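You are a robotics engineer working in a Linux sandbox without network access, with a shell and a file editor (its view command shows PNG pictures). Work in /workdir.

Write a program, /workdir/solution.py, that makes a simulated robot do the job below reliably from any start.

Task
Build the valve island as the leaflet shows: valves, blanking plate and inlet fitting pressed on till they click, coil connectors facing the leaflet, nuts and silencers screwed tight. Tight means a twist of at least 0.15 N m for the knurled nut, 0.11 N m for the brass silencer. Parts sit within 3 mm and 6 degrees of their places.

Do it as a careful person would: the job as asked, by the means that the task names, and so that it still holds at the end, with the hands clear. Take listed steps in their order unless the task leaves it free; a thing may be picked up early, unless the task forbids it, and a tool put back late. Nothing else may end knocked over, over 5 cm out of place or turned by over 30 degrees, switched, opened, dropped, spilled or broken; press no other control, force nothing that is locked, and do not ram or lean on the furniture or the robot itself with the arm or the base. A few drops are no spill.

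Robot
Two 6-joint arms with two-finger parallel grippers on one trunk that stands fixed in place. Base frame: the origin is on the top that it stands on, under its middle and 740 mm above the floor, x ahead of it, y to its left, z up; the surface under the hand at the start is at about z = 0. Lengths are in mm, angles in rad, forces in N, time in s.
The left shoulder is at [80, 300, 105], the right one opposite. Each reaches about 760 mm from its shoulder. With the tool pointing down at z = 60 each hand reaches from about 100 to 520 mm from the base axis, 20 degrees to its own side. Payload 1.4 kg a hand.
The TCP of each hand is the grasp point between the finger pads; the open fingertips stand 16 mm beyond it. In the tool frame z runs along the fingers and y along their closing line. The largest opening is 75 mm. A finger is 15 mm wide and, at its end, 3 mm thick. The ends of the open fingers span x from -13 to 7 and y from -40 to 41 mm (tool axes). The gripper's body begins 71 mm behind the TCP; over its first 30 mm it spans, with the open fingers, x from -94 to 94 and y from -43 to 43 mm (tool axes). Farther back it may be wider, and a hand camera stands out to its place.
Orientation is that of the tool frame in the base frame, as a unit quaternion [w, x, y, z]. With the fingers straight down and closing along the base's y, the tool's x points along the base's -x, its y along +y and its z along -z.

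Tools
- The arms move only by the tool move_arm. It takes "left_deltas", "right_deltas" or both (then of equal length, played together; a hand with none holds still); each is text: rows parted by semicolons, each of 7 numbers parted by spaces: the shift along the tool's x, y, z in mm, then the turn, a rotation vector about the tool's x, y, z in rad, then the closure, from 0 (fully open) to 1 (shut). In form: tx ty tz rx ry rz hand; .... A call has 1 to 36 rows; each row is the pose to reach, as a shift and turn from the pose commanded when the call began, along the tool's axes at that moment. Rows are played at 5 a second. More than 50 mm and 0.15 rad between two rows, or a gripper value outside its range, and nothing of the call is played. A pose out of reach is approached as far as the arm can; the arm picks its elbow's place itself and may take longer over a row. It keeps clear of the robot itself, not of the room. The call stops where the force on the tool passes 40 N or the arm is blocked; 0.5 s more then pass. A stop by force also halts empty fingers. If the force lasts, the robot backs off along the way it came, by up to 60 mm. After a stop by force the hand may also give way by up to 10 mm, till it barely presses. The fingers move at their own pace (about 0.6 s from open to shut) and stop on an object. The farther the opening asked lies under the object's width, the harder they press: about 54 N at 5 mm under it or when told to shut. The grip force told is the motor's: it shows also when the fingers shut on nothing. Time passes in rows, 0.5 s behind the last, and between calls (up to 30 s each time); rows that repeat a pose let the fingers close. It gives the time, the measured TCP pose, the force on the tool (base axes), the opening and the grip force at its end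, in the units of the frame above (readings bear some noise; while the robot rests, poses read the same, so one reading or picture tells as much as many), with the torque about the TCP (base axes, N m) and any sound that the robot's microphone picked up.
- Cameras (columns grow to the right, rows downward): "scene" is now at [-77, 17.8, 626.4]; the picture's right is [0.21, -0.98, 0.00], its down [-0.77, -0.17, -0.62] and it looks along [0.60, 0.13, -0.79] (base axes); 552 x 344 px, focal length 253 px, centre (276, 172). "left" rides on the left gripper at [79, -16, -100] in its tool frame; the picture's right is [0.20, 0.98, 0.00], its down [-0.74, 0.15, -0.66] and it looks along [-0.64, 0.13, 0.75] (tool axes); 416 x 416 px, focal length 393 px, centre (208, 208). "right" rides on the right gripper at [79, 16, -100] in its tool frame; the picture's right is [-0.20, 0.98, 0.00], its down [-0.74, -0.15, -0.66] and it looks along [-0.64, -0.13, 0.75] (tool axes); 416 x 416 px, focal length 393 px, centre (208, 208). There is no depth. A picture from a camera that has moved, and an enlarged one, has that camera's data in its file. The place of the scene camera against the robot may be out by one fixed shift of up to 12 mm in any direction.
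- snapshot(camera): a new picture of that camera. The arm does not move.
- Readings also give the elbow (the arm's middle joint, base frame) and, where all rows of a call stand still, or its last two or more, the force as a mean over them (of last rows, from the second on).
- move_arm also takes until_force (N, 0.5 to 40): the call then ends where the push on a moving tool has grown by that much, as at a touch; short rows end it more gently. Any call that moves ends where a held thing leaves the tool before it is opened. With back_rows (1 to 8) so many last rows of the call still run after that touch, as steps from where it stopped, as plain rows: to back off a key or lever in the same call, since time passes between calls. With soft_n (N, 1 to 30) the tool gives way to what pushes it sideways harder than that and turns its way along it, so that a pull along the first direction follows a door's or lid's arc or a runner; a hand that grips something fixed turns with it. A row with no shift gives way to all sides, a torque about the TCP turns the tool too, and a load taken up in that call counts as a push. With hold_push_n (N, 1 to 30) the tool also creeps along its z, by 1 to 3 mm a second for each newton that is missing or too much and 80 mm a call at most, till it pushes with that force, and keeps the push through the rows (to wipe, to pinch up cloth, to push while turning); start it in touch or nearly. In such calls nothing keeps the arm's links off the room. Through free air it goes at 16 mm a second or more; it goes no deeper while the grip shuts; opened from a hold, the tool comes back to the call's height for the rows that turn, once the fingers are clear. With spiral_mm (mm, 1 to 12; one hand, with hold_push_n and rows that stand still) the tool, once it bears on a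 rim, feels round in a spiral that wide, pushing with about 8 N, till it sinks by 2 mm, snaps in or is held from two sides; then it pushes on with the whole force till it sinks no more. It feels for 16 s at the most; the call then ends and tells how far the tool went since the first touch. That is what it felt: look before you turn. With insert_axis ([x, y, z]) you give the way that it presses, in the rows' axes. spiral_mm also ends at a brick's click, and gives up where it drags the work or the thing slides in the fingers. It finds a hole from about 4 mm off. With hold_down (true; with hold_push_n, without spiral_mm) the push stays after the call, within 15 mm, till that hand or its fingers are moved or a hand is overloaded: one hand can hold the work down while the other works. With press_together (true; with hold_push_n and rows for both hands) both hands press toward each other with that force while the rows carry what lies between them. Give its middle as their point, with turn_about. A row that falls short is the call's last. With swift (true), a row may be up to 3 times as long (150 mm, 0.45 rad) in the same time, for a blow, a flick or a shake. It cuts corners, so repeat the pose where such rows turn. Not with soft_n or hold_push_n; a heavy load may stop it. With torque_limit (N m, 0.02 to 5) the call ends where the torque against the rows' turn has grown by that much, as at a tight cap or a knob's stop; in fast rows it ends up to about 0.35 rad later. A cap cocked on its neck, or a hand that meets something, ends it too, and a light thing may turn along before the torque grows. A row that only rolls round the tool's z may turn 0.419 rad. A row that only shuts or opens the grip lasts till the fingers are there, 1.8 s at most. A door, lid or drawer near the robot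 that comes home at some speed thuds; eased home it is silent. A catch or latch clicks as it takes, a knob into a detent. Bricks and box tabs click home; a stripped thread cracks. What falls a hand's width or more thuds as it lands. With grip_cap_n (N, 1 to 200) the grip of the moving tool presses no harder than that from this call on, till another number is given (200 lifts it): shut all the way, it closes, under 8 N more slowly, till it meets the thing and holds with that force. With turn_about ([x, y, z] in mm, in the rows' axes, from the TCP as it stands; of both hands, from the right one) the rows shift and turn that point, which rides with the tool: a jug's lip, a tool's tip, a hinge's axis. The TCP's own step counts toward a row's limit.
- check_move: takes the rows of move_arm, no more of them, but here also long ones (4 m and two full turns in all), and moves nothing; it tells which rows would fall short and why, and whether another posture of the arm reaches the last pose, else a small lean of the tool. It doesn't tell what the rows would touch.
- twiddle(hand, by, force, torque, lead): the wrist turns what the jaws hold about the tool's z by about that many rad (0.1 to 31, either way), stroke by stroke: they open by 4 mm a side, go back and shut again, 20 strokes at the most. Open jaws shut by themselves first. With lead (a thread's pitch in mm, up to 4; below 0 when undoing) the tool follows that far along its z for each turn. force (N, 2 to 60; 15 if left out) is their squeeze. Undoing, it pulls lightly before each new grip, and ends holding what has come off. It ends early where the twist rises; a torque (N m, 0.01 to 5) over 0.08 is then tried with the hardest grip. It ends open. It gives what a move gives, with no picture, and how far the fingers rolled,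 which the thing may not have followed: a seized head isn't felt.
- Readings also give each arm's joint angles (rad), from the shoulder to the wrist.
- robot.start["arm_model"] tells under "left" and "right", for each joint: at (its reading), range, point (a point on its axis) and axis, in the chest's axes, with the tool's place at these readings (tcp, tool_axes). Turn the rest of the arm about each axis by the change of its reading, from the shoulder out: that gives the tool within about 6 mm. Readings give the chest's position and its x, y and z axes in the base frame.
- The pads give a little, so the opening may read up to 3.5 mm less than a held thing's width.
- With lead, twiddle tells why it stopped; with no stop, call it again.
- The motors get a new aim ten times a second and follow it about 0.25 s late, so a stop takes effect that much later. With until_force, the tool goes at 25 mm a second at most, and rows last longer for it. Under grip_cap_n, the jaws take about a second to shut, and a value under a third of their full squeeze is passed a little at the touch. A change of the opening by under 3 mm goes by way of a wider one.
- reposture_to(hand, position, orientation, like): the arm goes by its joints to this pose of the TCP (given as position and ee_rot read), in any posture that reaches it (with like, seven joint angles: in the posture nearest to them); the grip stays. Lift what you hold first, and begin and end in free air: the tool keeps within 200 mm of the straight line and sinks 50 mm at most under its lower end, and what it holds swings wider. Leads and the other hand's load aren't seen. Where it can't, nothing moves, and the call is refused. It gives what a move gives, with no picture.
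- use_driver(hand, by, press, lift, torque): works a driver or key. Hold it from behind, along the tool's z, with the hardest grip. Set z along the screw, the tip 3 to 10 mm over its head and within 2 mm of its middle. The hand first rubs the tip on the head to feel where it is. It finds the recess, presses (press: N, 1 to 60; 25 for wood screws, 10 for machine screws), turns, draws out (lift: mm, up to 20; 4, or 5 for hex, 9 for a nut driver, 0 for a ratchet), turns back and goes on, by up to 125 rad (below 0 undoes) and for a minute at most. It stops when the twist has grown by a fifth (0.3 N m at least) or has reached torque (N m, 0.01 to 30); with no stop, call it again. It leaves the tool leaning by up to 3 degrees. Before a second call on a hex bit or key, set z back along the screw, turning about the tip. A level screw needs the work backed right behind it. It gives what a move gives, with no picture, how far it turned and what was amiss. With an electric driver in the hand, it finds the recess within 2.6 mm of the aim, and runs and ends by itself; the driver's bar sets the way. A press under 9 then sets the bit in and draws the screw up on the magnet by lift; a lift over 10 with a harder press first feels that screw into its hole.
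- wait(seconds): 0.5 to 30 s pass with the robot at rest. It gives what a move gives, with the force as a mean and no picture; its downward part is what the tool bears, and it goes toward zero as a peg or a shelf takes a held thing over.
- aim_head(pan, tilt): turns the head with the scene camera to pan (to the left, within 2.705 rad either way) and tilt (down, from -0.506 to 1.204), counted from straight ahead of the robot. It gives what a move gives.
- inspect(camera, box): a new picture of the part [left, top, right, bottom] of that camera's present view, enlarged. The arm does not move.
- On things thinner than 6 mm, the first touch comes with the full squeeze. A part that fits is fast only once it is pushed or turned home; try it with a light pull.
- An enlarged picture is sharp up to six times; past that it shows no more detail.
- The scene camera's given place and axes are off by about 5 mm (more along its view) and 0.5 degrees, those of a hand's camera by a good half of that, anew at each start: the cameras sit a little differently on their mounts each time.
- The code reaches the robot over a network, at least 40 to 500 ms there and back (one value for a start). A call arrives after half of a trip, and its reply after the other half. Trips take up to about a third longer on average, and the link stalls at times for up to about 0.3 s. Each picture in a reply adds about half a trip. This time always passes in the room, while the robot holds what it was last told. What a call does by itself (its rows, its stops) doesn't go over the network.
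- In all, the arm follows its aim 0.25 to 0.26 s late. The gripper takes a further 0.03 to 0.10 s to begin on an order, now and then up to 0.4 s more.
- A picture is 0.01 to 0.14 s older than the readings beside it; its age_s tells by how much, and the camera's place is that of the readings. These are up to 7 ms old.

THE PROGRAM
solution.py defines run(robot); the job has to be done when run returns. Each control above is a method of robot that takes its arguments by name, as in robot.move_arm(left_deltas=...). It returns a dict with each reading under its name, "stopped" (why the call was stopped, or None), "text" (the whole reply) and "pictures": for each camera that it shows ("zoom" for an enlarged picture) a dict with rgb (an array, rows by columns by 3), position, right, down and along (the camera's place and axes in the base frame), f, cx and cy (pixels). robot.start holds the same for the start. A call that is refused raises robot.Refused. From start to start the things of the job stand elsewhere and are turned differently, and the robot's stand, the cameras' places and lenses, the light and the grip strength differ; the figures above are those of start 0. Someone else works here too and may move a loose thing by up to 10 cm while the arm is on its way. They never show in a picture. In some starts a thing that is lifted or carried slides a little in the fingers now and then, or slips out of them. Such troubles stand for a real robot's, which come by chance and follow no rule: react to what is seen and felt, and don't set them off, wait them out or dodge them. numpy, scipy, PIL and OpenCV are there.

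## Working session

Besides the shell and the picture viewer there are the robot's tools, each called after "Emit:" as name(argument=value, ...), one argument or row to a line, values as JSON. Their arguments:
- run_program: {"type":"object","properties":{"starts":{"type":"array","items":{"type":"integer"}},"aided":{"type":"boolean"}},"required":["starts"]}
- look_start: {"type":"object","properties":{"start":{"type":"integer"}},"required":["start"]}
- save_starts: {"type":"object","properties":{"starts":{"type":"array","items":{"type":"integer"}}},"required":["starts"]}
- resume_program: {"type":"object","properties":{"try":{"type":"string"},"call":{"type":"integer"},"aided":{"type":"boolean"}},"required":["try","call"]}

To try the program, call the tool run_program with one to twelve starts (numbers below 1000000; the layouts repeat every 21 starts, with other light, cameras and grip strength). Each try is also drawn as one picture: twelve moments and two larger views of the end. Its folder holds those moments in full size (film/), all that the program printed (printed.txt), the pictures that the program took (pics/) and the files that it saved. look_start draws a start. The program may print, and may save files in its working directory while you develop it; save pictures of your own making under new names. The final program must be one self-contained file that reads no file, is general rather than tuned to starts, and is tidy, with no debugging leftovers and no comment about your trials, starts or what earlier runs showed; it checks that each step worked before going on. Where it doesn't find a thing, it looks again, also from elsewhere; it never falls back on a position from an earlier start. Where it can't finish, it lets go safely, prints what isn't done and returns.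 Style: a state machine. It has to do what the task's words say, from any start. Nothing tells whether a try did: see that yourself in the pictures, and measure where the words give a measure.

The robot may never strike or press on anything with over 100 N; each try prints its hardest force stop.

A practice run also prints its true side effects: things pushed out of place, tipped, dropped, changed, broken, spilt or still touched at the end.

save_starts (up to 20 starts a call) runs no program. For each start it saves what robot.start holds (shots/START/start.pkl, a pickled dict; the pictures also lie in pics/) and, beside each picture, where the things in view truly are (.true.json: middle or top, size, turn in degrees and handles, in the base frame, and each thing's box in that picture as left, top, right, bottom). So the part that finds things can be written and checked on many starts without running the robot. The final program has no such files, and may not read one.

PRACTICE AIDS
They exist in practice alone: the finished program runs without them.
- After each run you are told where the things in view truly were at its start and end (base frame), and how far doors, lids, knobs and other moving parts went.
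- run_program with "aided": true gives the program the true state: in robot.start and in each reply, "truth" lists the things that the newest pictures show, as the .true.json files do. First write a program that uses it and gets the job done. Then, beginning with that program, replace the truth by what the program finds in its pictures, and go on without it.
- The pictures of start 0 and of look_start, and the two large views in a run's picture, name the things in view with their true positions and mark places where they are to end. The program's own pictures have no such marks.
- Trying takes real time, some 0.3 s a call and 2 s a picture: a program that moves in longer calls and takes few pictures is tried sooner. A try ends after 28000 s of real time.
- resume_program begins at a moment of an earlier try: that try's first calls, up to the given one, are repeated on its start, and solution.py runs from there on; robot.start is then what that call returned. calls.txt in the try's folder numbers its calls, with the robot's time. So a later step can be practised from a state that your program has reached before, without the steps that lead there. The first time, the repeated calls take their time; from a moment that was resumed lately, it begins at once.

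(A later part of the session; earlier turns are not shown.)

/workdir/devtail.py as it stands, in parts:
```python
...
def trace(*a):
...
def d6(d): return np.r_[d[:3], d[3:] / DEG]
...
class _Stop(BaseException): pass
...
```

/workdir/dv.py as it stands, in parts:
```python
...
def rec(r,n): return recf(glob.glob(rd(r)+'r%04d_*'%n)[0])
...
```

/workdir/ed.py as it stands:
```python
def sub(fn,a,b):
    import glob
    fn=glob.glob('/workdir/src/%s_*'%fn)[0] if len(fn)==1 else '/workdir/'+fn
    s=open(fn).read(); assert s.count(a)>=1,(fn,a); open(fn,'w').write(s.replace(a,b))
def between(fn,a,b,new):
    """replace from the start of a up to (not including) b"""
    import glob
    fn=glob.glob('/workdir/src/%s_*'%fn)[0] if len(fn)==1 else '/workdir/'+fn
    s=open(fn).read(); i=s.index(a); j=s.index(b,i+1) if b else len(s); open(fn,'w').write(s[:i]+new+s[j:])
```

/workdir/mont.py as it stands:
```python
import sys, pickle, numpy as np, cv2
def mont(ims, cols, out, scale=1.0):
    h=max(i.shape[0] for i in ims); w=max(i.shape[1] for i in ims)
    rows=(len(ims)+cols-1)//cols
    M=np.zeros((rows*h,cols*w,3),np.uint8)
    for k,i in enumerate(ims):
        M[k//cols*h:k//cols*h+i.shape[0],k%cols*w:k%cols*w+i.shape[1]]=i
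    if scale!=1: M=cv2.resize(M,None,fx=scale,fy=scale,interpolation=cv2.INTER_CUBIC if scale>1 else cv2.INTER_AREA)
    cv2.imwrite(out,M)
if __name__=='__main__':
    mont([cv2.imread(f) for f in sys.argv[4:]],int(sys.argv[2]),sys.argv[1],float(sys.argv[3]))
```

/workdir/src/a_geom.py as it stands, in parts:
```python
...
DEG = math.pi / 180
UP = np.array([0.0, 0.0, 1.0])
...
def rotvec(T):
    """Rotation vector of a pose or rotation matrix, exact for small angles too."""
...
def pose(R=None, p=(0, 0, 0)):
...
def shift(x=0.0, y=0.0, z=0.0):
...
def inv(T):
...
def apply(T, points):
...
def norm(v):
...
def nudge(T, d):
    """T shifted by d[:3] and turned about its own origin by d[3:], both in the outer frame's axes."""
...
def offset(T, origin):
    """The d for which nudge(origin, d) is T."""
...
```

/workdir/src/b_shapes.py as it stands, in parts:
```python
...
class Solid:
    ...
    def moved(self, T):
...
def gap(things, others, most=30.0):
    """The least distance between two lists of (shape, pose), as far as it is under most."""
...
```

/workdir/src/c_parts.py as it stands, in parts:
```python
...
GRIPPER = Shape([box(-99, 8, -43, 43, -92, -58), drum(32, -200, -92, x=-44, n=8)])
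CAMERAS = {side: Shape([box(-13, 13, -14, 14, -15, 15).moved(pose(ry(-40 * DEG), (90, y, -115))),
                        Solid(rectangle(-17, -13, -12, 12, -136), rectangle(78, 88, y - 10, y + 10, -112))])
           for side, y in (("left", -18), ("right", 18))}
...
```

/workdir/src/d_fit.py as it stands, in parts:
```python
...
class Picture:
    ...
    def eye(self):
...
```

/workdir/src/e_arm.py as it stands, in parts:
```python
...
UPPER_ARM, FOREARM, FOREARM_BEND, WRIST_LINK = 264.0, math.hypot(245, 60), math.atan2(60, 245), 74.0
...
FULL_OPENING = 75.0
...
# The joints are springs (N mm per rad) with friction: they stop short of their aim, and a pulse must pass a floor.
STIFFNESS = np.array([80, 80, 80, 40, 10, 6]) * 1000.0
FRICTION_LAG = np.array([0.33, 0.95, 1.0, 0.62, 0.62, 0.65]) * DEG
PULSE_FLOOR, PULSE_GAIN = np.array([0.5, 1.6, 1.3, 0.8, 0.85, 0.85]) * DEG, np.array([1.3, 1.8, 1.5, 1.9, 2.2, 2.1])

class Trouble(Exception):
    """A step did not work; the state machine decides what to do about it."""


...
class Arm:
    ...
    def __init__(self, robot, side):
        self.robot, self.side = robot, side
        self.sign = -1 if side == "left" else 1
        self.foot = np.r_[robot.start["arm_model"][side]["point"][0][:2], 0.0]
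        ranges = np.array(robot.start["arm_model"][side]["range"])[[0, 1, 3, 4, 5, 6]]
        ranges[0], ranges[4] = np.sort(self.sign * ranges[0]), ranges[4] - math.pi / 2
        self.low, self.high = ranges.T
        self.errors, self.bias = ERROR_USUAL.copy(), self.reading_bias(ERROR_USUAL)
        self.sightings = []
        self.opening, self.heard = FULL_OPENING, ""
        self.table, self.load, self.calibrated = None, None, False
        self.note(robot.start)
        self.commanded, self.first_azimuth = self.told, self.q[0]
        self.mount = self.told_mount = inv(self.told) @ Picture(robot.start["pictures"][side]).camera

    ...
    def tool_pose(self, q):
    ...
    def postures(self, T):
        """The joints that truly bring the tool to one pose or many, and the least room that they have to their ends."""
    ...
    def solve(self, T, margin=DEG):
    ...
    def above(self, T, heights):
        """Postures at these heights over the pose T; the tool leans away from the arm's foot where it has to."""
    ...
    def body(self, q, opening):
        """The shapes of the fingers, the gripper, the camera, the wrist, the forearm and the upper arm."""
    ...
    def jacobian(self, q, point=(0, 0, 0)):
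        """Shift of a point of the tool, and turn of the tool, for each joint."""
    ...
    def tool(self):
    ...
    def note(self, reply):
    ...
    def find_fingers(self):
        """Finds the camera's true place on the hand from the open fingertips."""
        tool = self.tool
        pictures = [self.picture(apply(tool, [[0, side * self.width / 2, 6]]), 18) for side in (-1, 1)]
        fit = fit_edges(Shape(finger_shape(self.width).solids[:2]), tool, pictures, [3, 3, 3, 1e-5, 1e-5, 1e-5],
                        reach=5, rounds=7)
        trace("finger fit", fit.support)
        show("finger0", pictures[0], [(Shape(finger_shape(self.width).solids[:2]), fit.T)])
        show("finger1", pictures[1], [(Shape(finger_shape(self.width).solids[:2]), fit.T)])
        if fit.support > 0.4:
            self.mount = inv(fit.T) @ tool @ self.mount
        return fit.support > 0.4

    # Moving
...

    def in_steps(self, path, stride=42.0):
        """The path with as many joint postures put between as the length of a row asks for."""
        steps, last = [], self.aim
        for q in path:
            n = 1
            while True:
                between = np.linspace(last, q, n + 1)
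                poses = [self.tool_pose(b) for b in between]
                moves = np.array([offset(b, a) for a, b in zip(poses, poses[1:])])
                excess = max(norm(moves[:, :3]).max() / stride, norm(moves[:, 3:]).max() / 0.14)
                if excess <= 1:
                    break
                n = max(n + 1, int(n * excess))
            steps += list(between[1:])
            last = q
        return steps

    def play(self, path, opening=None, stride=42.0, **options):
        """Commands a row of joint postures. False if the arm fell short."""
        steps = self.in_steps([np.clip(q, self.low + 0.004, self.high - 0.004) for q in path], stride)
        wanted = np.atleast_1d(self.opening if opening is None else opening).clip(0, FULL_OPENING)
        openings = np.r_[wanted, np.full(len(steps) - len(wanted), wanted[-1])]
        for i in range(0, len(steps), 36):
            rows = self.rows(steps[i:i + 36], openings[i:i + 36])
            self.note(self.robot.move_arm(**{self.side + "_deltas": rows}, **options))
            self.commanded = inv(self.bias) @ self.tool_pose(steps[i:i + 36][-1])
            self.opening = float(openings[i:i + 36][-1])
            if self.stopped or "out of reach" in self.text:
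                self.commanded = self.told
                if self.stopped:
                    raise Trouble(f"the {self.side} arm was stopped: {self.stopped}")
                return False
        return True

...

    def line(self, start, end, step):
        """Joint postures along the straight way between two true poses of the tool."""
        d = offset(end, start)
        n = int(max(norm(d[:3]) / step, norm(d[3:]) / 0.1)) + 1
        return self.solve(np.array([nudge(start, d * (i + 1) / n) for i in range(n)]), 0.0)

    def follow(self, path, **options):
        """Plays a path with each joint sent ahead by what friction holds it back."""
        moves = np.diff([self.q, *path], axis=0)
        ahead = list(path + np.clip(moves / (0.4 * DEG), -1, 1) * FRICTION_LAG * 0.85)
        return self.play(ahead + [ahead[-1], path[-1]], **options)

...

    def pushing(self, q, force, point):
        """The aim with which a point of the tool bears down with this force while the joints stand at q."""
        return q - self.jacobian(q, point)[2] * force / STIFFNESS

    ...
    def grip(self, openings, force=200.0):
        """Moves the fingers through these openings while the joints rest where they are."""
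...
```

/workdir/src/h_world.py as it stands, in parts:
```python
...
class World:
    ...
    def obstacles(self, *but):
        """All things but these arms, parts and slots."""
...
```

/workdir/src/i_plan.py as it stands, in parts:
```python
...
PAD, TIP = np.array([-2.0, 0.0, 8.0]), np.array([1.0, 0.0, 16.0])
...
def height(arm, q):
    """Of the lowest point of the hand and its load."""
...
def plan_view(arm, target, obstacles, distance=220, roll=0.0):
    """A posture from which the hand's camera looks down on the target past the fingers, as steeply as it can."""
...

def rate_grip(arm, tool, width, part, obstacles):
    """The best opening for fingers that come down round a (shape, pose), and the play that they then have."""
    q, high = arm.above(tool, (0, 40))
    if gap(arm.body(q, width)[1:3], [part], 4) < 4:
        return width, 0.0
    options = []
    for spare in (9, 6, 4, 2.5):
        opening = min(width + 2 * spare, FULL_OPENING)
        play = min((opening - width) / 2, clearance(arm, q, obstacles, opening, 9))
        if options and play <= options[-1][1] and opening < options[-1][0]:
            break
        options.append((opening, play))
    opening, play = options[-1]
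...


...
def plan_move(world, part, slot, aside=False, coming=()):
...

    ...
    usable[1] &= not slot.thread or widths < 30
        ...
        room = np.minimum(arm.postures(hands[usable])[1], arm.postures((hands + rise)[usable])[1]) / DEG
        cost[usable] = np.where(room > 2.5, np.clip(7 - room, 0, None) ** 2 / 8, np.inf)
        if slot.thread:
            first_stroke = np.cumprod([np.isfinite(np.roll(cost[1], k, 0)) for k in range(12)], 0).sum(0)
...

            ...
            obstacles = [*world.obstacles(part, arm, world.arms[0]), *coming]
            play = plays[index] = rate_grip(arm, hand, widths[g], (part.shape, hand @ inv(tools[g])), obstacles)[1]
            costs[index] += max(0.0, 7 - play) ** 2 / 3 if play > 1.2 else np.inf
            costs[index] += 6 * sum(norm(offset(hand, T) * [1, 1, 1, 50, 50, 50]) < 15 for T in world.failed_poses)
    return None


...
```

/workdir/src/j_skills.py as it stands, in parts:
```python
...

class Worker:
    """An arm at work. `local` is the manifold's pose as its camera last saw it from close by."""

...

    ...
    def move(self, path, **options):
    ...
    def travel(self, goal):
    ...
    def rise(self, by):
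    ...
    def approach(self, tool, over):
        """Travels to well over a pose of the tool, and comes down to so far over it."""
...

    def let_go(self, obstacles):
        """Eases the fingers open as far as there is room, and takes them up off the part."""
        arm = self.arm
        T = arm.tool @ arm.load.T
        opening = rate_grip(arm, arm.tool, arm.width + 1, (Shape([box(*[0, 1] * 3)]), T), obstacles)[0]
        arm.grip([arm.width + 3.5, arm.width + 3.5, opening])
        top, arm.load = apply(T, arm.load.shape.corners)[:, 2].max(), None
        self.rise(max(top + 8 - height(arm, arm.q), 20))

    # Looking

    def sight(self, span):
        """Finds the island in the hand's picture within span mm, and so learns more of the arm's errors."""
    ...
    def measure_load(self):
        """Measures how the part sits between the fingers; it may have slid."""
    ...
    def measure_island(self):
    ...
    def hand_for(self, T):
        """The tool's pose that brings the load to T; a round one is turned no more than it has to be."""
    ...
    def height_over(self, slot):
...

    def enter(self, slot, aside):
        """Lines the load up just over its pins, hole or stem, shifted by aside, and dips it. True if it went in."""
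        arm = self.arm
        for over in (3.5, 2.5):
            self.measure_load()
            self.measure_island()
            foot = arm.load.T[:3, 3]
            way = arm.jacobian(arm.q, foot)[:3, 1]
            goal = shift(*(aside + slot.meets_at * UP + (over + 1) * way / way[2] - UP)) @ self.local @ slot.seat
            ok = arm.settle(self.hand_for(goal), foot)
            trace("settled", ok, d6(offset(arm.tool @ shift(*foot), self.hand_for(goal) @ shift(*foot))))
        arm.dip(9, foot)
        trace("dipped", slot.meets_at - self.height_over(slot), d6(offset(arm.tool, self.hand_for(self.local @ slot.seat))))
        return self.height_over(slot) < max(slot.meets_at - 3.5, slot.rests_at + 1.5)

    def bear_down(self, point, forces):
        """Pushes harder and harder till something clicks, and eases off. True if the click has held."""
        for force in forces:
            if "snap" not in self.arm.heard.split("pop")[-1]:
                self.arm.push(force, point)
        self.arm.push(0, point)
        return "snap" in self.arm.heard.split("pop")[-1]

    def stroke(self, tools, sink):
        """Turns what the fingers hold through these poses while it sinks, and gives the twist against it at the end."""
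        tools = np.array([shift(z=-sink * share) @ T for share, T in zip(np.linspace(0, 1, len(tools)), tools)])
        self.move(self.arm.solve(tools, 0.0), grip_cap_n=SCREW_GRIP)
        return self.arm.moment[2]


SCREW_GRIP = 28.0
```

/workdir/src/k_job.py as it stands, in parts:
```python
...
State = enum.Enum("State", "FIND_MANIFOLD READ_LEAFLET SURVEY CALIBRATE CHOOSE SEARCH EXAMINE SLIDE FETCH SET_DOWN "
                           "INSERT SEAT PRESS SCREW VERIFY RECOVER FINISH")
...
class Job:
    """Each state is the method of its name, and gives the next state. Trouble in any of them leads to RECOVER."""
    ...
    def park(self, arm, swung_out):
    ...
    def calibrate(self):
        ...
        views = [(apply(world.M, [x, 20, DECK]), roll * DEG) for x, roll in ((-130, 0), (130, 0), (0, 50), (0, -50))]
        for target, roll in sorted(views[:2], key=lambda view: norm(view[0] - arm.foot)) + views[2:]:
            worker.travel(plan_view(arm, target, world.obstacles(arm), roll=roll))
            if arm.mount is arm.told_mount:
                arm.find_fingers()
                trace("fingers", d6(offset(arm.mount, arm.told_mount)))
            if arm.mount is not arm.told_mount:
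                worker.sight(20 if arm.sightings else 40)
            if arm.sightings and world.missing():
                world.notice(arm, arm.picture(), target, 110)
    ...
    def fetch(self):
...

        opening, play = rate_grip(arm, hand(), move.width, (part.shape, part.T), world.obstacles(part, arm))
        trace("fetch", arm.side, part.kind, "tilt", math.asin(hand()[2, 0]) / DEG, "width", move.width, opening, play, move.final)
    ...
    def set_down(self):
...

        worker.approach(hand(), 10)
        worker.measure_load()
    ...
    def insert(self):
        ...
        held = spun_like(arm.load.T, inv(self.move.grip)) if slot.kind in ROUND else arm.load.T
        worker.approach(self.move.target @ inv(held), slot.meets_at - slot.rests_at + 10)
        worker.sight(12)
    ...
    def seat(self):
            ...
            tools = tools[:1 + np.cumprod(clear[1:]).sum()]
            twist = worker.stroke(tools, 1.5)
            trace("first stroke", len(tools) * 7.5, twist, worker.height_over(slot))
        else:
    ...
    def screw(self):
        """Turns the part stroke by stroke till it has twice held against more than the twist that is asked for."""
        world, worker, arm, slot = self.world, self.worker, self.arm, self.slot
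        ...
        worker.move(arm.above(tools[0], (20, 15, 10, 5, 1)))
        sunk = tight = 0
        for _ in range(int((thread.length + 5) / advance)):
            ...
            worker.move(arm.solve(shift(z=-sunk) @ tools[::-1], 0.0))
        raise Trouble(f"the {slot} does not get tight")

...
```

```bash
cd /workdir; cat > tmp/e.py <<'E'
from ed import *
between('e','FRICTION_LAG = ','\n\nclass Trouble','''FRICTION_LAG = np.array([0.38, 0.16, 0.88, 0.68, 0.72, 0.74]) * DEG
PULSE_FLOOR, PULSE_GAIN = np.array([1.35, 1.45, 1.4, 1.05, 1.05, 1.18]), np.array([1.6, 1.35, 1.45, 2.1, 2.2, 1.9])
''')
sub('e','[80, 80, 80, 40, 10, 6]','[80, 80, 80, 40, 10, 10]')
between('e','    def in_steps','    def line(','''    def in_steps(self, path, pace):
        """The path with as many joint postures put between as the length of a row asks for."""
        steps, last = [], self.aim
        for q in path:
            n = 1
            while True:
                between = np.linspace(last, q, n + 1)
                poses = [self.tool_pose(b) for b in between]
                moves = np.array([offset(b, a) for a, b in zip(poses, poses[1:])])
                excess = max(norm(moves[:, :3]).max() / 42, norm(moves[:, 3:]).max() / 0.14) / pace
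                if excess <= 1:
                    break
                n = max(n + 1, int(n * excess))
            steps += list(between[1:])
            last = q
        return steps

    def play(self, path, opening=None, **options):
        """Commands a row of joint postures. False if the arm fell short, or met the torque_limit that it was given."""
        path = [np.clip(q, self.low + 0.004, self.high - 0.004) for q in path]
        steps = self.in_steps(path, 3 if options.get("swift") else 1)
        wanted = np.atleast_1d(self.opening if opening is None else opening).clip(0, FULL_OPENING)
        openings = np.r_[wanted, np.full(len(steps) - len(wanted), wanted[-1])]
        for i in range(0, len(steps), 36):
            rows = self.rows(steps[i:i + 36], openings[i:i + 36])
            self.note(self.robot.move_arm(**{self.side + "_deltas": rows}, **options))
            self.commanded = inv(self.bias) @ self.tool_pose(steps[i:i + 36][-1])
            self.opening = float(openings[i:i + 36][-1])
            if self.stopped or "out of reach" in self.text:
                self.commanded = self.told
                if self.stopped and "torque" not in self.stopped:
                    raise Trouble(f"the {self.side} arm was stopped: {self.stopped}")
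                return False
        return True

    @staticmethod
    def lag(q, ways):
        """How far friction holds each joint back when it moves these ways; it grows with the weight on the joint."""
        upper, fore, hand = np.sin(np.cumsum(q[1:4]) - [0, FOREARM_BEND, 0])
        weight = np.abs([0, upper + 0.7 * fore + 0.15 * hand, 1, hand, 0, 0])
        return ways * (FRICTION_LAG + weight * ([0, 1.02, 0, 0.2, 0, 0] - ways * [0, 0.22, 0.1, 0.15, 0, 0]) * DEG)

    def settle(self, T, point=(0, 0, 0), across=0.4, along=2.0, turn=1.0 * DEG):
        """Brings a point of the tool to where the pose T has it, within so much across and along the way it dips.

        Friction holds a joint against small commands, so it is tapped along by short pulses, and only as many
        joints as the remaining miss needs are moved.
        """
        def excess(d):
            return max(norm(d[:2]), abs(d[2]), norm(d[3:]))

        boost = np.ones(6)
        for _ in range(12):
            q = self.q
            J, measure = self.jacobian(q, point), np.eye(6)
            measure[:2, 2] = -J[:2, 1] / J[2, 1]
            measure /= np.array([across, across, along, turn, turn, turn])[:, None]
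            J, miss = measure @ J, measure @ offset(T @ shift(*point), self.tool @ shift(*point))
            if excess(miss) < 1:
                return True
            for joints in ([3, 4], [0, 3], [0, 3, 4, 5], [0, 1, 3, 4, 5], [0, 1, 2, 3, 4, 5]):
                free = np.isin(range(6), joints)
                for _ in range(2):
                    A = J * free
                    step = np.linalg.solve(A.T @ A + np.eye(6) / (6 * DEG) ** 2, A.T @ miss)
                    end = q + step + self.lag(q, np.sign(step))
                    free &= (end > self.low) & (end < self.high)
                if excess(miss - J @ step) < 0.75:
                    break
            step *= min(1.0, 2.5 * DEG / np.abs(step).max()) * (np.abs(step) > 0.03 * DEG)
            lag = self.lag(q, np.sign(step)) * boost
            rows = [lag * PULSE_FLOOR + PULSE_GAIN * step]
            if np.abs(step[:3]).max() > 0.6 * DEG:
                rows = [lag + step * share for share in (0.5, 1, 1)]
            if not step.any() or not self.play(q + [*rows, step]):
                return False
            short = (step - (self.q - q)) * np.sign(step) / (np.abs(step) + 0.1 * DEG)
            boost = (boost + 0.18 * short.clip(-1, 1)).clip(0.6, 1.7)
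        return False

''')
between('e','    def follow','    def pushing','''    def follow(self, path, opening=None, **options):
        """Plays a path with each joint sent ahead by what friction holds it back."""
        ways = np.clip(np.diff([self.q, *path], axis=0) / (0.4 * DEG), -1, 1)
        ahead = [q + 0.9 * self.lag(q, way) for q, way in zip(path, ways)]
        return self.play(ahead + [ahead[-1], path[-1]], opening, **options)

    def dip(self, depth, point):
        """Lowers a point of the tool by the shoulder alone, which keeps it from drifting sideways; below zero it rises."""
        q, shoulder = self.q, np.eye(6)[1]
        angle = -depth / self.jacobian(q, point)[2, 1]
        lag, shares = self.lag(q, np.sign(angle) * shoulder), np.linspace(0, 1, int(abs(depth) / 2) + 2)[1:]
        self.play([q + lag + shoulder * angle * share for share in shares])

''')
between('j','    def stroke',None,'''    def stroke(self, tools, sink, twist):
        """Shuts the fingers and turns them through these poses as they sink. True if this twist has stopped them."""
        arm = self.arm
        path = arm.solve(np.array([shift(z=-sink * s) @ T for s, T in zip(np.linspace(0, 1, len(tools)), tools)]), 0.0)
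        arm.grip([0, 0], SCREW_GRIP)
        arm.follow(path[:0:-2][::-1], swift=True, torque_limit=twist)
        return bool(arm.stopped)

    def swing_back(self, tools, opening):
        """Opens the fingers and takes them back to the first of these poses from wherever a stroke has ended."""
        arm = self.arm
        reached = np.argmin([norm(rotvec(inv(T) @ arm.tool)) for T in tools])
        arm.follow([arm.q, arm.q, *arm.solve(tools[:max(reached, 1):3][::-1], 0.0)], opening, swift=True)


''')
sub('j','class Worker:','SCREW_GRIP = 33.0\n\n\nclass Worker:')
between('k','        sunk = tight = 0','        raise Trouble(f"the {slot} does not get tight")','''        sunk = stops = 0
        for _ in range(int((thread.length + 5) / advance) + 4):
            arm.settle(shift(z=-sunk) @ tools[0], PAD, 2.5, 2.0, 4 * DEG)
            sink = min(advance, standing - sunk)
            stops = stops + 1 if worker.stroke(shift(z=-sunk) @ tools, sink, 1.25 * thread.tight) else 0
            trace("stroke", stops, arm.width, d6(offset(arm.tool @ shift(*PAD), shift(z=-sunk - sink) @ tools[-1] @ shift(*PAD))))
            if abs(arm.width + 13 - opening) > 4:
                raise Trouble(f"the fingers did not close on the {slot}")
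            if stops == 2:
                arm.grip([opening], 200)
                worker.rise(28)
                slot.fast = True
                return State.VERIFY
            sunk += sink
            worker.swing_back(shift(z=-sunk) @ tools, opening)
            trace("back", d6(offset(arm.tool @ shift(*PAD), shift(z=-sunk) @ tools[0] @ shift(*PAD))))
''')
sub('k','''            twist = worker.stroke(tools, 1.5)
            trace("first stroke", len(tools) * 7.5, twist, worker.height_over(slot))''','''            if len(tools) > 1:
                worker.stroke(tools, 1.5, 1.25 * slot.thread.tight)
            trace("first stroke", len(tools) * 7.5, worker.height_over(slot))''')
E
PYTHONPATH=. python3 tmp/e.py; ls -d runs/028*; python3 build.py -r 028_start9 127 -x 'state.name in ("CHOOSE","RECOVER")'
```

```text
runs/028_start0
runs/028_start9
```

Emit:
resume_program(
  try="028_start9",
  call=127,
  aided=true,
)

```text
start 9: the program ran to its end; ended at 225 s after 35 calls; force stops 0; side effects: none; picture: runs/030_start9/film.png
truly, at the start (base frame, mm): solenoid coil middle [507.0, -288.0, 14.0], turned 174.0 degrees; solenoid coil middle [291.0, -321.0, 14.0], turned 86.0 degrees; solenoid coil middle [393.0, -375.0, 14.0], turned -85.0 degrees; blue valve middle [45.0, -81.0, 33.0], turned -39.0 degrees; red valve middle [320.0, -119.0, 33.0], turned -136.0 degrees; knurled nut middle [674.0, -212.0, 8.0], turned 144.0 degrees; green valve middle [211.0, -291.0, 33.0], turned -153.0 degrees; knurled nut middle [410.0, -170.0, 8.0], turned 129.0 degrees; yellow valve middle [-46.0, 107.0, 33.0], turned 176.0 degrees; knurled nut middle [567.0, -470.0, 8.0], turned -68.0 degrees; brass silencer middle [386.0, -17.0, 22.0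], turned -32.0 degrees; brass silencer middle [149.0, -94.0, 22.0], turned -2.0 degrees; blue inlet fitting middle [272.0, 30.0, 20.0], turned -138.0 degrees; blanking plate middle [290.0, 183.0, 8.0], turned 138.0 degrees; leaflet middle [563.0, 23.0, 133.0], turned -48.0 degrees
truly, at the end (base frame, mm): solenoid coil middle [291.0, -321.0, 14.0], turned 86.0 degrees; solenoid coil middle [465.0, -566.0, 14.0], turned -102.0 degrees; blue valve middle [45.0, -81.0, 33.0], turned -39.0 degrees; knurled nut middle [620.0, -408.0, 8.0], turned 24.0 degrees; red valve middle [166.0, 19.0, 33.0], turned 0.0 degrees; knurled nut middle [674.0, -212.0, 8.0], turned 144.0 degrees; green valve middle [211.0, -291.0, 33.0], turned -153.0 degrees; knurled nut middle [567.0, -470.0, 8.0], turned -68.0 degrees; brass silencer middle [230.0, -103.0, 53.0], turned 56.0 degrees; blanking plate middle [290.0, 183.0, 8.0], turned 138.0 degrees; leaflet middle [563.0, 23.0, 133.0], turned -48.0 degrees
```

```bash
cd /workdir; cut -c1-260 runs/030_start9/log.txt; ls runs/030_start9
```

```text
== 127 t0 SCREW silencer
strokes 210.00 0.00
   #128 move_arm 1 t 157.70 F (0.10 -0.70 0.00) M (0.04 -0.01 -0.02) w 28.80 0.00 (235.50 -105.60 99.40)
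   #129 move_arm 30 t 164.30 F (0.20 0.00 -0.50) M (0.00 -0.01 -0.03) w 28.80 0.10 (234.60 -115.30 114.30)
   #130 move_arm 5 t 165.90 F (-0.20 0.80 0.80) M (0.00 0.00 -0.01) w 28.80 0.00 (235.10 -115.10 97.50)
   #131 move_arm 7 t 167.90 F (-0.70 0.30 -0.90) M (-0.01 0.00 0.00) w 28.80 0.00 (234.40 -115.00 73.70)
   #132 move_arm 4 t 169.30 F (0.70 -0.40 0.20) M (-0.02 0.00 0.02) w 28.80 0.20 (235.10 -114.40 70.20)
   #133 move_arm 2 t 170.20 F (-0.80 -0.70 0.60) M (0.02 0.01 0.01) w 15.60 29.80 (234.30 -115.10 70.20)
   #134 move_arm 16 t 174.80 F (-1.70 0.50 0.80) M (0.11 -0.22 0.04) w 15.60 29.20 (234.20 -104.50 70.00)
stroke 0 15.60 [-0.4 -0.5 -0.4 0.0 0.3 0.9]
   #135 move_arm 14 t 178.20 F (-0.20 0.80 0.90) M (-0.01 0.00 -0.02) w 29.50 0.00 (234.60 -115.60 69.70)
back [-0.1 -1.1 0.2 0.1 -0.0 -0.7]
   #136 move_arm 2 t 179.20 F (-0.60 0.60 0.60) M (0.01 -0.01 -0.01) w 15.80 19.40 (234.90 -115.70 69.70)
   #137 move_arm 16 t 183.00 F (-1.20 -1.00 0.30) M (0.21 -0.22 0.04) w 15.60 30.90 (233.20 -103.50 69.70)
stroke 0 15.60 [-1.5 0.5 0.2 0.2 0.5 1.2]
   #138 move_arm 14 t 186.40 F (-0.30 0.10 -0.20) M (0.01 0.04 -0.05) w 28.60 0.10 (234.30 -115.60 68.30)
back [-0.4 -1.1 -0.3 -0.0 0.1 -0.7]
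   #139 move_arm 2 t 187.40 F (0.40 -0.30 -0.10) M (-0.02 -0.02 0.01) w 15.60 30.00 (234.70 -115.60 68.20)
   #140 move_arm 16 t 192.00 F (-1.10 -1.30 0.30) M (0.20 -0.23 0.03) w 15.60 29.90 (233.00 -103.30 67.80)
stroke 0 15.60 [-1.7 0.7 -0.6 0.0 0.3 0.9]
   #141 move_arm 14 t 195.40 F (0.20 0.60 0.20) M (0.02 0.02 0.00) w 29.80 0.00 (235.30 -114.80 67.70)
back [0.6 -0.3 0.1 -0.0 0.1 -0.7]
   #142 move_arm 2 t 196.40 F (0.50 0.10 1.00) M (0.00 0.01 0.00) w 15.80 21.00 (235.00 -115.70 67.70)
   #143 move_arm 16 t 200.50 F (-0.20 -0.90 1.40) M (0.16 -0.17 0.03) w 15.60 30.50 (233.00 -103.50 67.40)
stroke 0 15.60 [-1.6 0.5 -0.1 0.0 0.3 1.0]
   #144 move_arm 14 t 203.80 F (-0.20 0.30 -0.90) M (-0.01 0.00 0.00) w 28.80 0.20 (234.50 -116.50 66.10)
back [-0.1 -2.1 -0.6 -0.2 0.0 -0.9]
   #145 move_arm 2 t 204.80 F (-0.50 1.20 -0.70) M (-0.02 0.02 0.04) w 15.80 29.10 (235.20 -116.10 66.10)
   #146 move_arm 16 t 206.80 F (-0.60 0.70 0.60) M (-0.08 -0.11 -0.17) w 15.80 30.30 (227.90 -112.90 68.10)
  !146 stopped in row 7 (right hand): the torque grew by the amount asked; the commanded pose is now the measured one
stroke 1 15.80 [-2.1 -2.4 -0.4 0.7 1.7 132.8]
   #147 move_arm 8 t 209.20 F (0.70 -0.30 -0.50) M (-0.02 0.00 -0.03) w 28.80 0.00 (236.70 -115.60 65.90)
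back [1.8 -1.1 0.1 0.4 -0.1 4.3]
   #148 move_arm 2 t 210.20 F (0.70 1.20 0.80) M (-0.02 0.04 -0.03) w 28.80 0.10 (236.90 -113.30 64.50)
   #149 move_arm 2 t 211.20 F (-0.20 2.10 0.30) M (0.04 -0.02 -0.04) w 28.80 0.00 (237.50 -112.90 63.50)
   #150 move_arm 2 t 212.20 F (0.60 1.20 0.10) M (0.00 -0.03 -0.04) w 28.80 0.00 (238.40 -113.10 63.10)
   #151 move_arm 2 t 213.20 F (0.50 1.70 -0.20) M (0.02 0.03 -0.02) w 28.80 0.10 (238.60 -112.30 63.00)
   #152 move_arm 2 t 214.20 F (-1.10 2.30 0.00) M (0.02 0.01 0.01) w 28.80 0.00 (239.40 -112.60 62.80)
   #153 move_arm 2 t 215.20 F (0.00 0.70 -0.10) M (0.02 -0.02 0.00) w 28.80 0.20 (239.90 -112.30 62.60)
   #154 move_arm 2 t 216.10 F (-0.70 1.20 0.70) M (-0.04 0.00 -0.01) w 28.80 0.00 (240.10 -111.00 65.70)
   #155 move_arm 2 t 217.30 F (0.20 1.20 1.90) M (0.03 -0.04 -0.01) w 28.80 0.30 (240.40 -110.00 65.70)
   #156 move_arm 2 t 218.30 F (-0.70 -0.30 -0.20) M (-0.02 0.01 -0.02) w 28.80 0.20 (239.40 -109.40 65.80)
  !156 right hand out of reach, approached as far as the arm can: row 2 (row 2: joint 6 at its end (1 is at the shoulder); short by 5.0 mm and 0.017 rad)
   #157 move_arm 2 t 219.90 F (0.20 -0.70 0.10) M (-0.01 -0.03 0.04) w 15.60 29.10 (237.10 -114.00 65.70)
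   #158 move_arm 17 t 220.90 F (0.10 0.60 0.10) M (0.05 -0.09 -0.20) w 15.80 30.60 (238.40 -116.60 66.00)
  !158 stopped in row 3 (right hand): the torque grew by the amount asked; the commanded pose is now the measured one
stroke 2 15.80 [3.2 -2.3 0.3 -2.0 1.4 -140.7]
   #159 move_arm 1 t 222.20 F (-0.40 1.10 0.00) M (0.01 0.00 -0.03) w 28.80 0.00 (238.70 -114.00 65.80)
   #160 move_arm 7 t 224.20 F (0.60 -0.70 -0.60) M (0.01 -0.02 -0.01) w 28.80 0.00 (236.50 -112.60 91.50)
== 160 t224 VERIFY silencer
island 0.92 205 [-0.5 2.0 -0.4 0.5 -0.2 0.2]
seated 0.87 [0.0 0.1 1.2 0.0 0.5 -18.9]
== 162 t224 CHOOSE silencer
stopped by hook
c0127.pkl
c0160.pkl
c0162.pkl
calls.txt
film
film.png
log.txt
o0161_island.jpg
o0162_seated.jpg
pics
printed.txt
r0161_island.pkl
r0162_seated.pkl
solution.py
start.pkl
```

```bash
cd /workdir; python3 -c "
from dv import *
for r,n in (('028_start9',127),('028_start9',186),('030_start9',162)):
    print([t for t in rec(r,n)['truth'] if 'silencer' in t['name']])
"; cat runs/030_start9/printed.txt | tail -5
```

```text
[{'name': 'brass silencer', 'centre': [386.0, -17.0, 22.0], 'size': [18.0, 21.0, 43.0], 'yaw': -32.0, 'tilt': 0, 'foot_top_z': [0.0, 43.0]}, {'name': 'brass silencer', 'centre': [230.0, -103.0, 56.0], 'size': [18.0, 21.0, 43.0], 'yaw': -125.0, 'tilt': 0, 'foot_top_z': [35.0, 78.0]}]
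[{'name': 'brass silencer', 'centre': [386.0, -17.0, 22.0], 'size': [18.0, 21.0, 43.0], 'yaw': -32.0, 'tilt': 0, 'foot_top_z': [0.0, 43.0]}, {'name': 'brass silencer', 'centre': [230.0, -103.0, 53.0], 'size': [18.0, 21.0, 43.0], 'yaw': 47.0, 'tilt': 0, 'foot_top_z': [31.0, 74.0]}]
[{'name': 'brass silencer', 'centre': [386.0, -17.0, 22.0], 'size': [18.0, 21.0, 43.0], 'yaw': -32.0, 'tilt': 0, 'foot_top_z': [0.0, 43.0]}, {'name': 'brass silencer', 'centre': [230.0, -103.0, 53.0], 'size': [18.0, 21.0, 43.0], 'yaw': 56.0, 'tilt': 0, 'foot_top_z': [31.0, 74.0]}]
```

```bash
cd /workdir
cat > tmp/e.py <<'E'
from ed import *
sub('e','''if self.stopped and "torque" not in self.stopped:''','if self.stopped:')
sub('e',', or met the torque_limit that it was given.','.')
sub('e','''        if fit.support > 0.4:
            self.mount = inv(fit.T) @ tool @ self.mount
        return fit.support > 0.4
''','''        if fit.support > self.mount_support:
            self.mount, self.mount_support = inv(fit.T) @ tool @ self.mount, fit.support
''')
sub('e','''        self.sightings = []
''','''        self.sightings, self.mount_support = [], 0.35
''')
between('j','    def stroke','    def swing_back','''    def stroke(self, tools, sink):
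        """Shuts the fingers, turns them through these poses as they sink, and gives the twist that is left in the wrist."""
        arm = self.arm
        path = arm.solve(np.array([shift(z=-sink * s) @ T for s, T in zip(np.linspace(0, 1, len(tools)), tools)]), 0.0)
        arm.grip([0, 0], SCREW_GRIP)
        arm.follow(path[::-2][::-1], swift=True)
        return arm.moment[2]

''')
between('j','    def enter','    def bear_down','''    def enter(self, slot, aside):
        """Lines the load up just over its pins, hole or stem, shifted by aside, and dips it. True if it went in."""
        arm = self.arm
        for over in (6.0, 4.5, 4.5):
            self.measure_load()
            self.measure_island()
            foot, before = arm.load.T[:3, 3], arm.tool
            way = arm.jacobian(arm.q, foot)[:, 1]
            meeting = shift(*(aside + (slot.meets_at - 1) * UP)) @ self.local @ slot.seat
            goal = self.hand_for(nudge(meeting, way / way[2] * np.repeat([over, 7], 3)))
            ok = arm.settle(goal, foot)
            trace("settled", ok, d6(offset(arm.tool @ shift(*foot), goal @ shift(*foot))))
            if norm(offset(arm.tool, before) * [1, 1, 0.5, 100, 100, 100]) < 3:
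                break
        arm.dip(self.height_over(slot) - slot.meets_at + 7, foot)
        trace("dipped", slot.meets_at - self.height_over(slot), d6(offset(arm.tool, self.hand_for(self.local @ slot.seat))))
        deep = max(slot.meets_at - 3.5, slot.rests_at + 1.5)
        if self.height_over(slot) > deep:
            arm.dip(4, foot)
            trace("dipped", slot.meets_at - self.height_over(slot))
        return self.height_over(slot) < deep

''')
between('j','    def let_go','    # Looking','''    def let_go(self, obstacles):
        """Eases the fingers open as far as there is room, and takes them up off the part."""
        arm = self.arm
        top = apply(arm.tool @ arm.load.T, arm.load.shape.corners)[:, 2].max()
        arm.grip([arm.width + 3.5, arm.width + 3.5, best_opening(arm, arm.tool, arm.width + 1, obstacles)[0]])
        arm.load = None
        self.rise(max(top + 8 - height(arm, arm.q), 20))

''')
sub('i','''def rate_grip(arm, tool, width, part, obstacles):
    """The best opening for fingers that come down round a (shape, pose), and the play that they then have."""
    q, high = arm.above(tool, (0, 40))
    if gap(arm.body(q, width)[1:3], [part], 4) < 4:
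        return width, 0.0
''','''def best_opening(arm, tool, width, obstacles):
    """The opening for fingers that come down round a part of this width, and the play that they then have."""
    q, high = arm.above(tool, (0, 40))
''')
sub('i','''            play = plays[index] = rate_grip(arm, hand, widths[g], (part.shape, hand @ inv(tools[g])), obstacles)[1]
            costs[index] += max(0.0, 7 - play) ** 2 / 3 if play > 1.2 else np.inf
''','''            play = plays[index] = best_opening(arm, hand, widths[g], obstacles)[1]
            fits = gap([(GRIPPER, tools[g]), (CAMERAS[arm.side], tools[g])], [(part.shape, pose())], 4) >= 4
            costs[index] += max(0.0, 7 - play) ** 2 / 3 if play > 1.2 and fits else np.inf
''')
sub('i','''        cost[usable] = np.where(room > 2.5, np.clip(7 - room, 0, None) ** 2 / 8, np.inf)
''','''        room -= 2 * (np.nonzero(usable)[0] == 1)
        cost[usable] = np.where(room > 2.5, np.clip(9 - room, 0, None) ** 2 / 6, np.inf)
''')
sub('k','rate_grip(arm, hand(), move.width, (part.shape, part.T), world.obstacles(part, arm))','best_opening(arm, hand(), move.width, world.obstacles(part, arm))')
sub('k','''        for target, roll in sorted(views[:2], key=lambda view: norm(view[0] - arm.foot)) + views[2:]:
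            worker.travel(plan_view(arm, target, world.obstacles(arm), roll=roll))
            if arm.mount is arm.told_mount:
                arm.find_fingers()
                trace("fingers", d6(offset(arm.mount, arm.told_mount)))
            if arm.mount is not arm.told_mount:
                worker.sight(20 if arm.sightings else 40)
''','''        for swung_out in (None, True, False):
            if arm.mount_support < 0.55:
                if swung_out is not None:
                    self.park(arm, swung_out)
                arm.find_fingers()
                trace("fingers", d6(offset(arm.mount, arm.told_mount)))
        for target, roll in sorted(views[:2], key=lambda view: norm(view[0] - arm.foot)) + views[2:]:
            worker.travel(plan_view(arm, target, world.obstacles(arm), roll=roll))
            worker.sight(20 if arm.sightings else 40)
''')
between('k','        worker.approach(hand(), 10)','        T = arm.tool @ arm.load.T','''        worker.approach(hand(), 14)
        worker.measure_load()
        worker.move(arm.line(arm.tool, shift(z=2) @ hand(), 4))
        for _ in range(3):
            before = arm.tool[2, 3]
            arm.dip(5, PAD)
            if before - arm.tool[2, 3] < 2.5:
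                break
''')
between('k','        sunk = stops = 0','        raise Trouble(f"the {slot} does not get tight")','''        sunk, stiff = 0.0, False
        for _ in range(int((thread.length + 5) / advance) + 4):
            arm.settle(shift(z=-sunk) @ tools[0], PAD, 2.5, 2.0, 4 * DEG)
            sink = 0.0 if stiff else min(advance, standing - sunk)
            twist = worker.stroke(shift(z=-sunk) @ tools[:5 if stiff else None], sink)
            trace("stroke", twist, arm.width, d6(offset(arm.tool @ shift(*PAD), shift(z=-sunk - sink) @ tools[-1] @ shift(*PAD))))
            if abs(arm.width + 13 - opening) > 4:
                raise Trouble(f"the fingers did not close on the {slot}")
            if stiff and twist >= thread.tight:
                arm.grip([opening])
                worker.rise(28)
                slot.fast = True
                return State.VERIFY
            sunk, stiff = sunk + sink, twist > 0.09
            worker.swing_back(shift(z=-sunk) @ tools, opening)
''')
sub('k','''            if len(tools) > 1:
                worker.stroke(tools, 1.5, 1.25 * slot.thread.tight)
''','''            worker.stroke(tools, 1.5)
''')
sub('k','''"""Turns the part stroke by stroke till it has twice held against more than the twist that is asked for."""''','''"""Turns the part stroke by stroke till it gets stiff, and holds in a fresh grip against the twist asked for."""''')
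sub('k','slot.meets_at - slot.rests_at + 10)','slot.meets_at - slot.rests_at + 12)')
sub('j','SCREW_GRIP = 33.0','SCREW_GRIP = 35.0')
E
PYTHONPATH=. python3 tmp/e.py
cat > x_few.py <<'E'
_all_slots=island_slots
def island_slots(order):
    c='yellow' if int(_S['robot'].start['left_position'][0]*10)%2 else 'blue'
    return [s for s in _all_slots(order) if s.step==3 or c in str(s)]
_rec=Job.recover
def _recover(job):
    _S['recs']=_S.get('recs',0)+1
    if _S['recs']>2: raise _Stop()
    return _rec(job)
Job.recover=_recover
E
python3 build.py -f x_few.py -x '_S["t"]>900'
```

```text
(no output)
```

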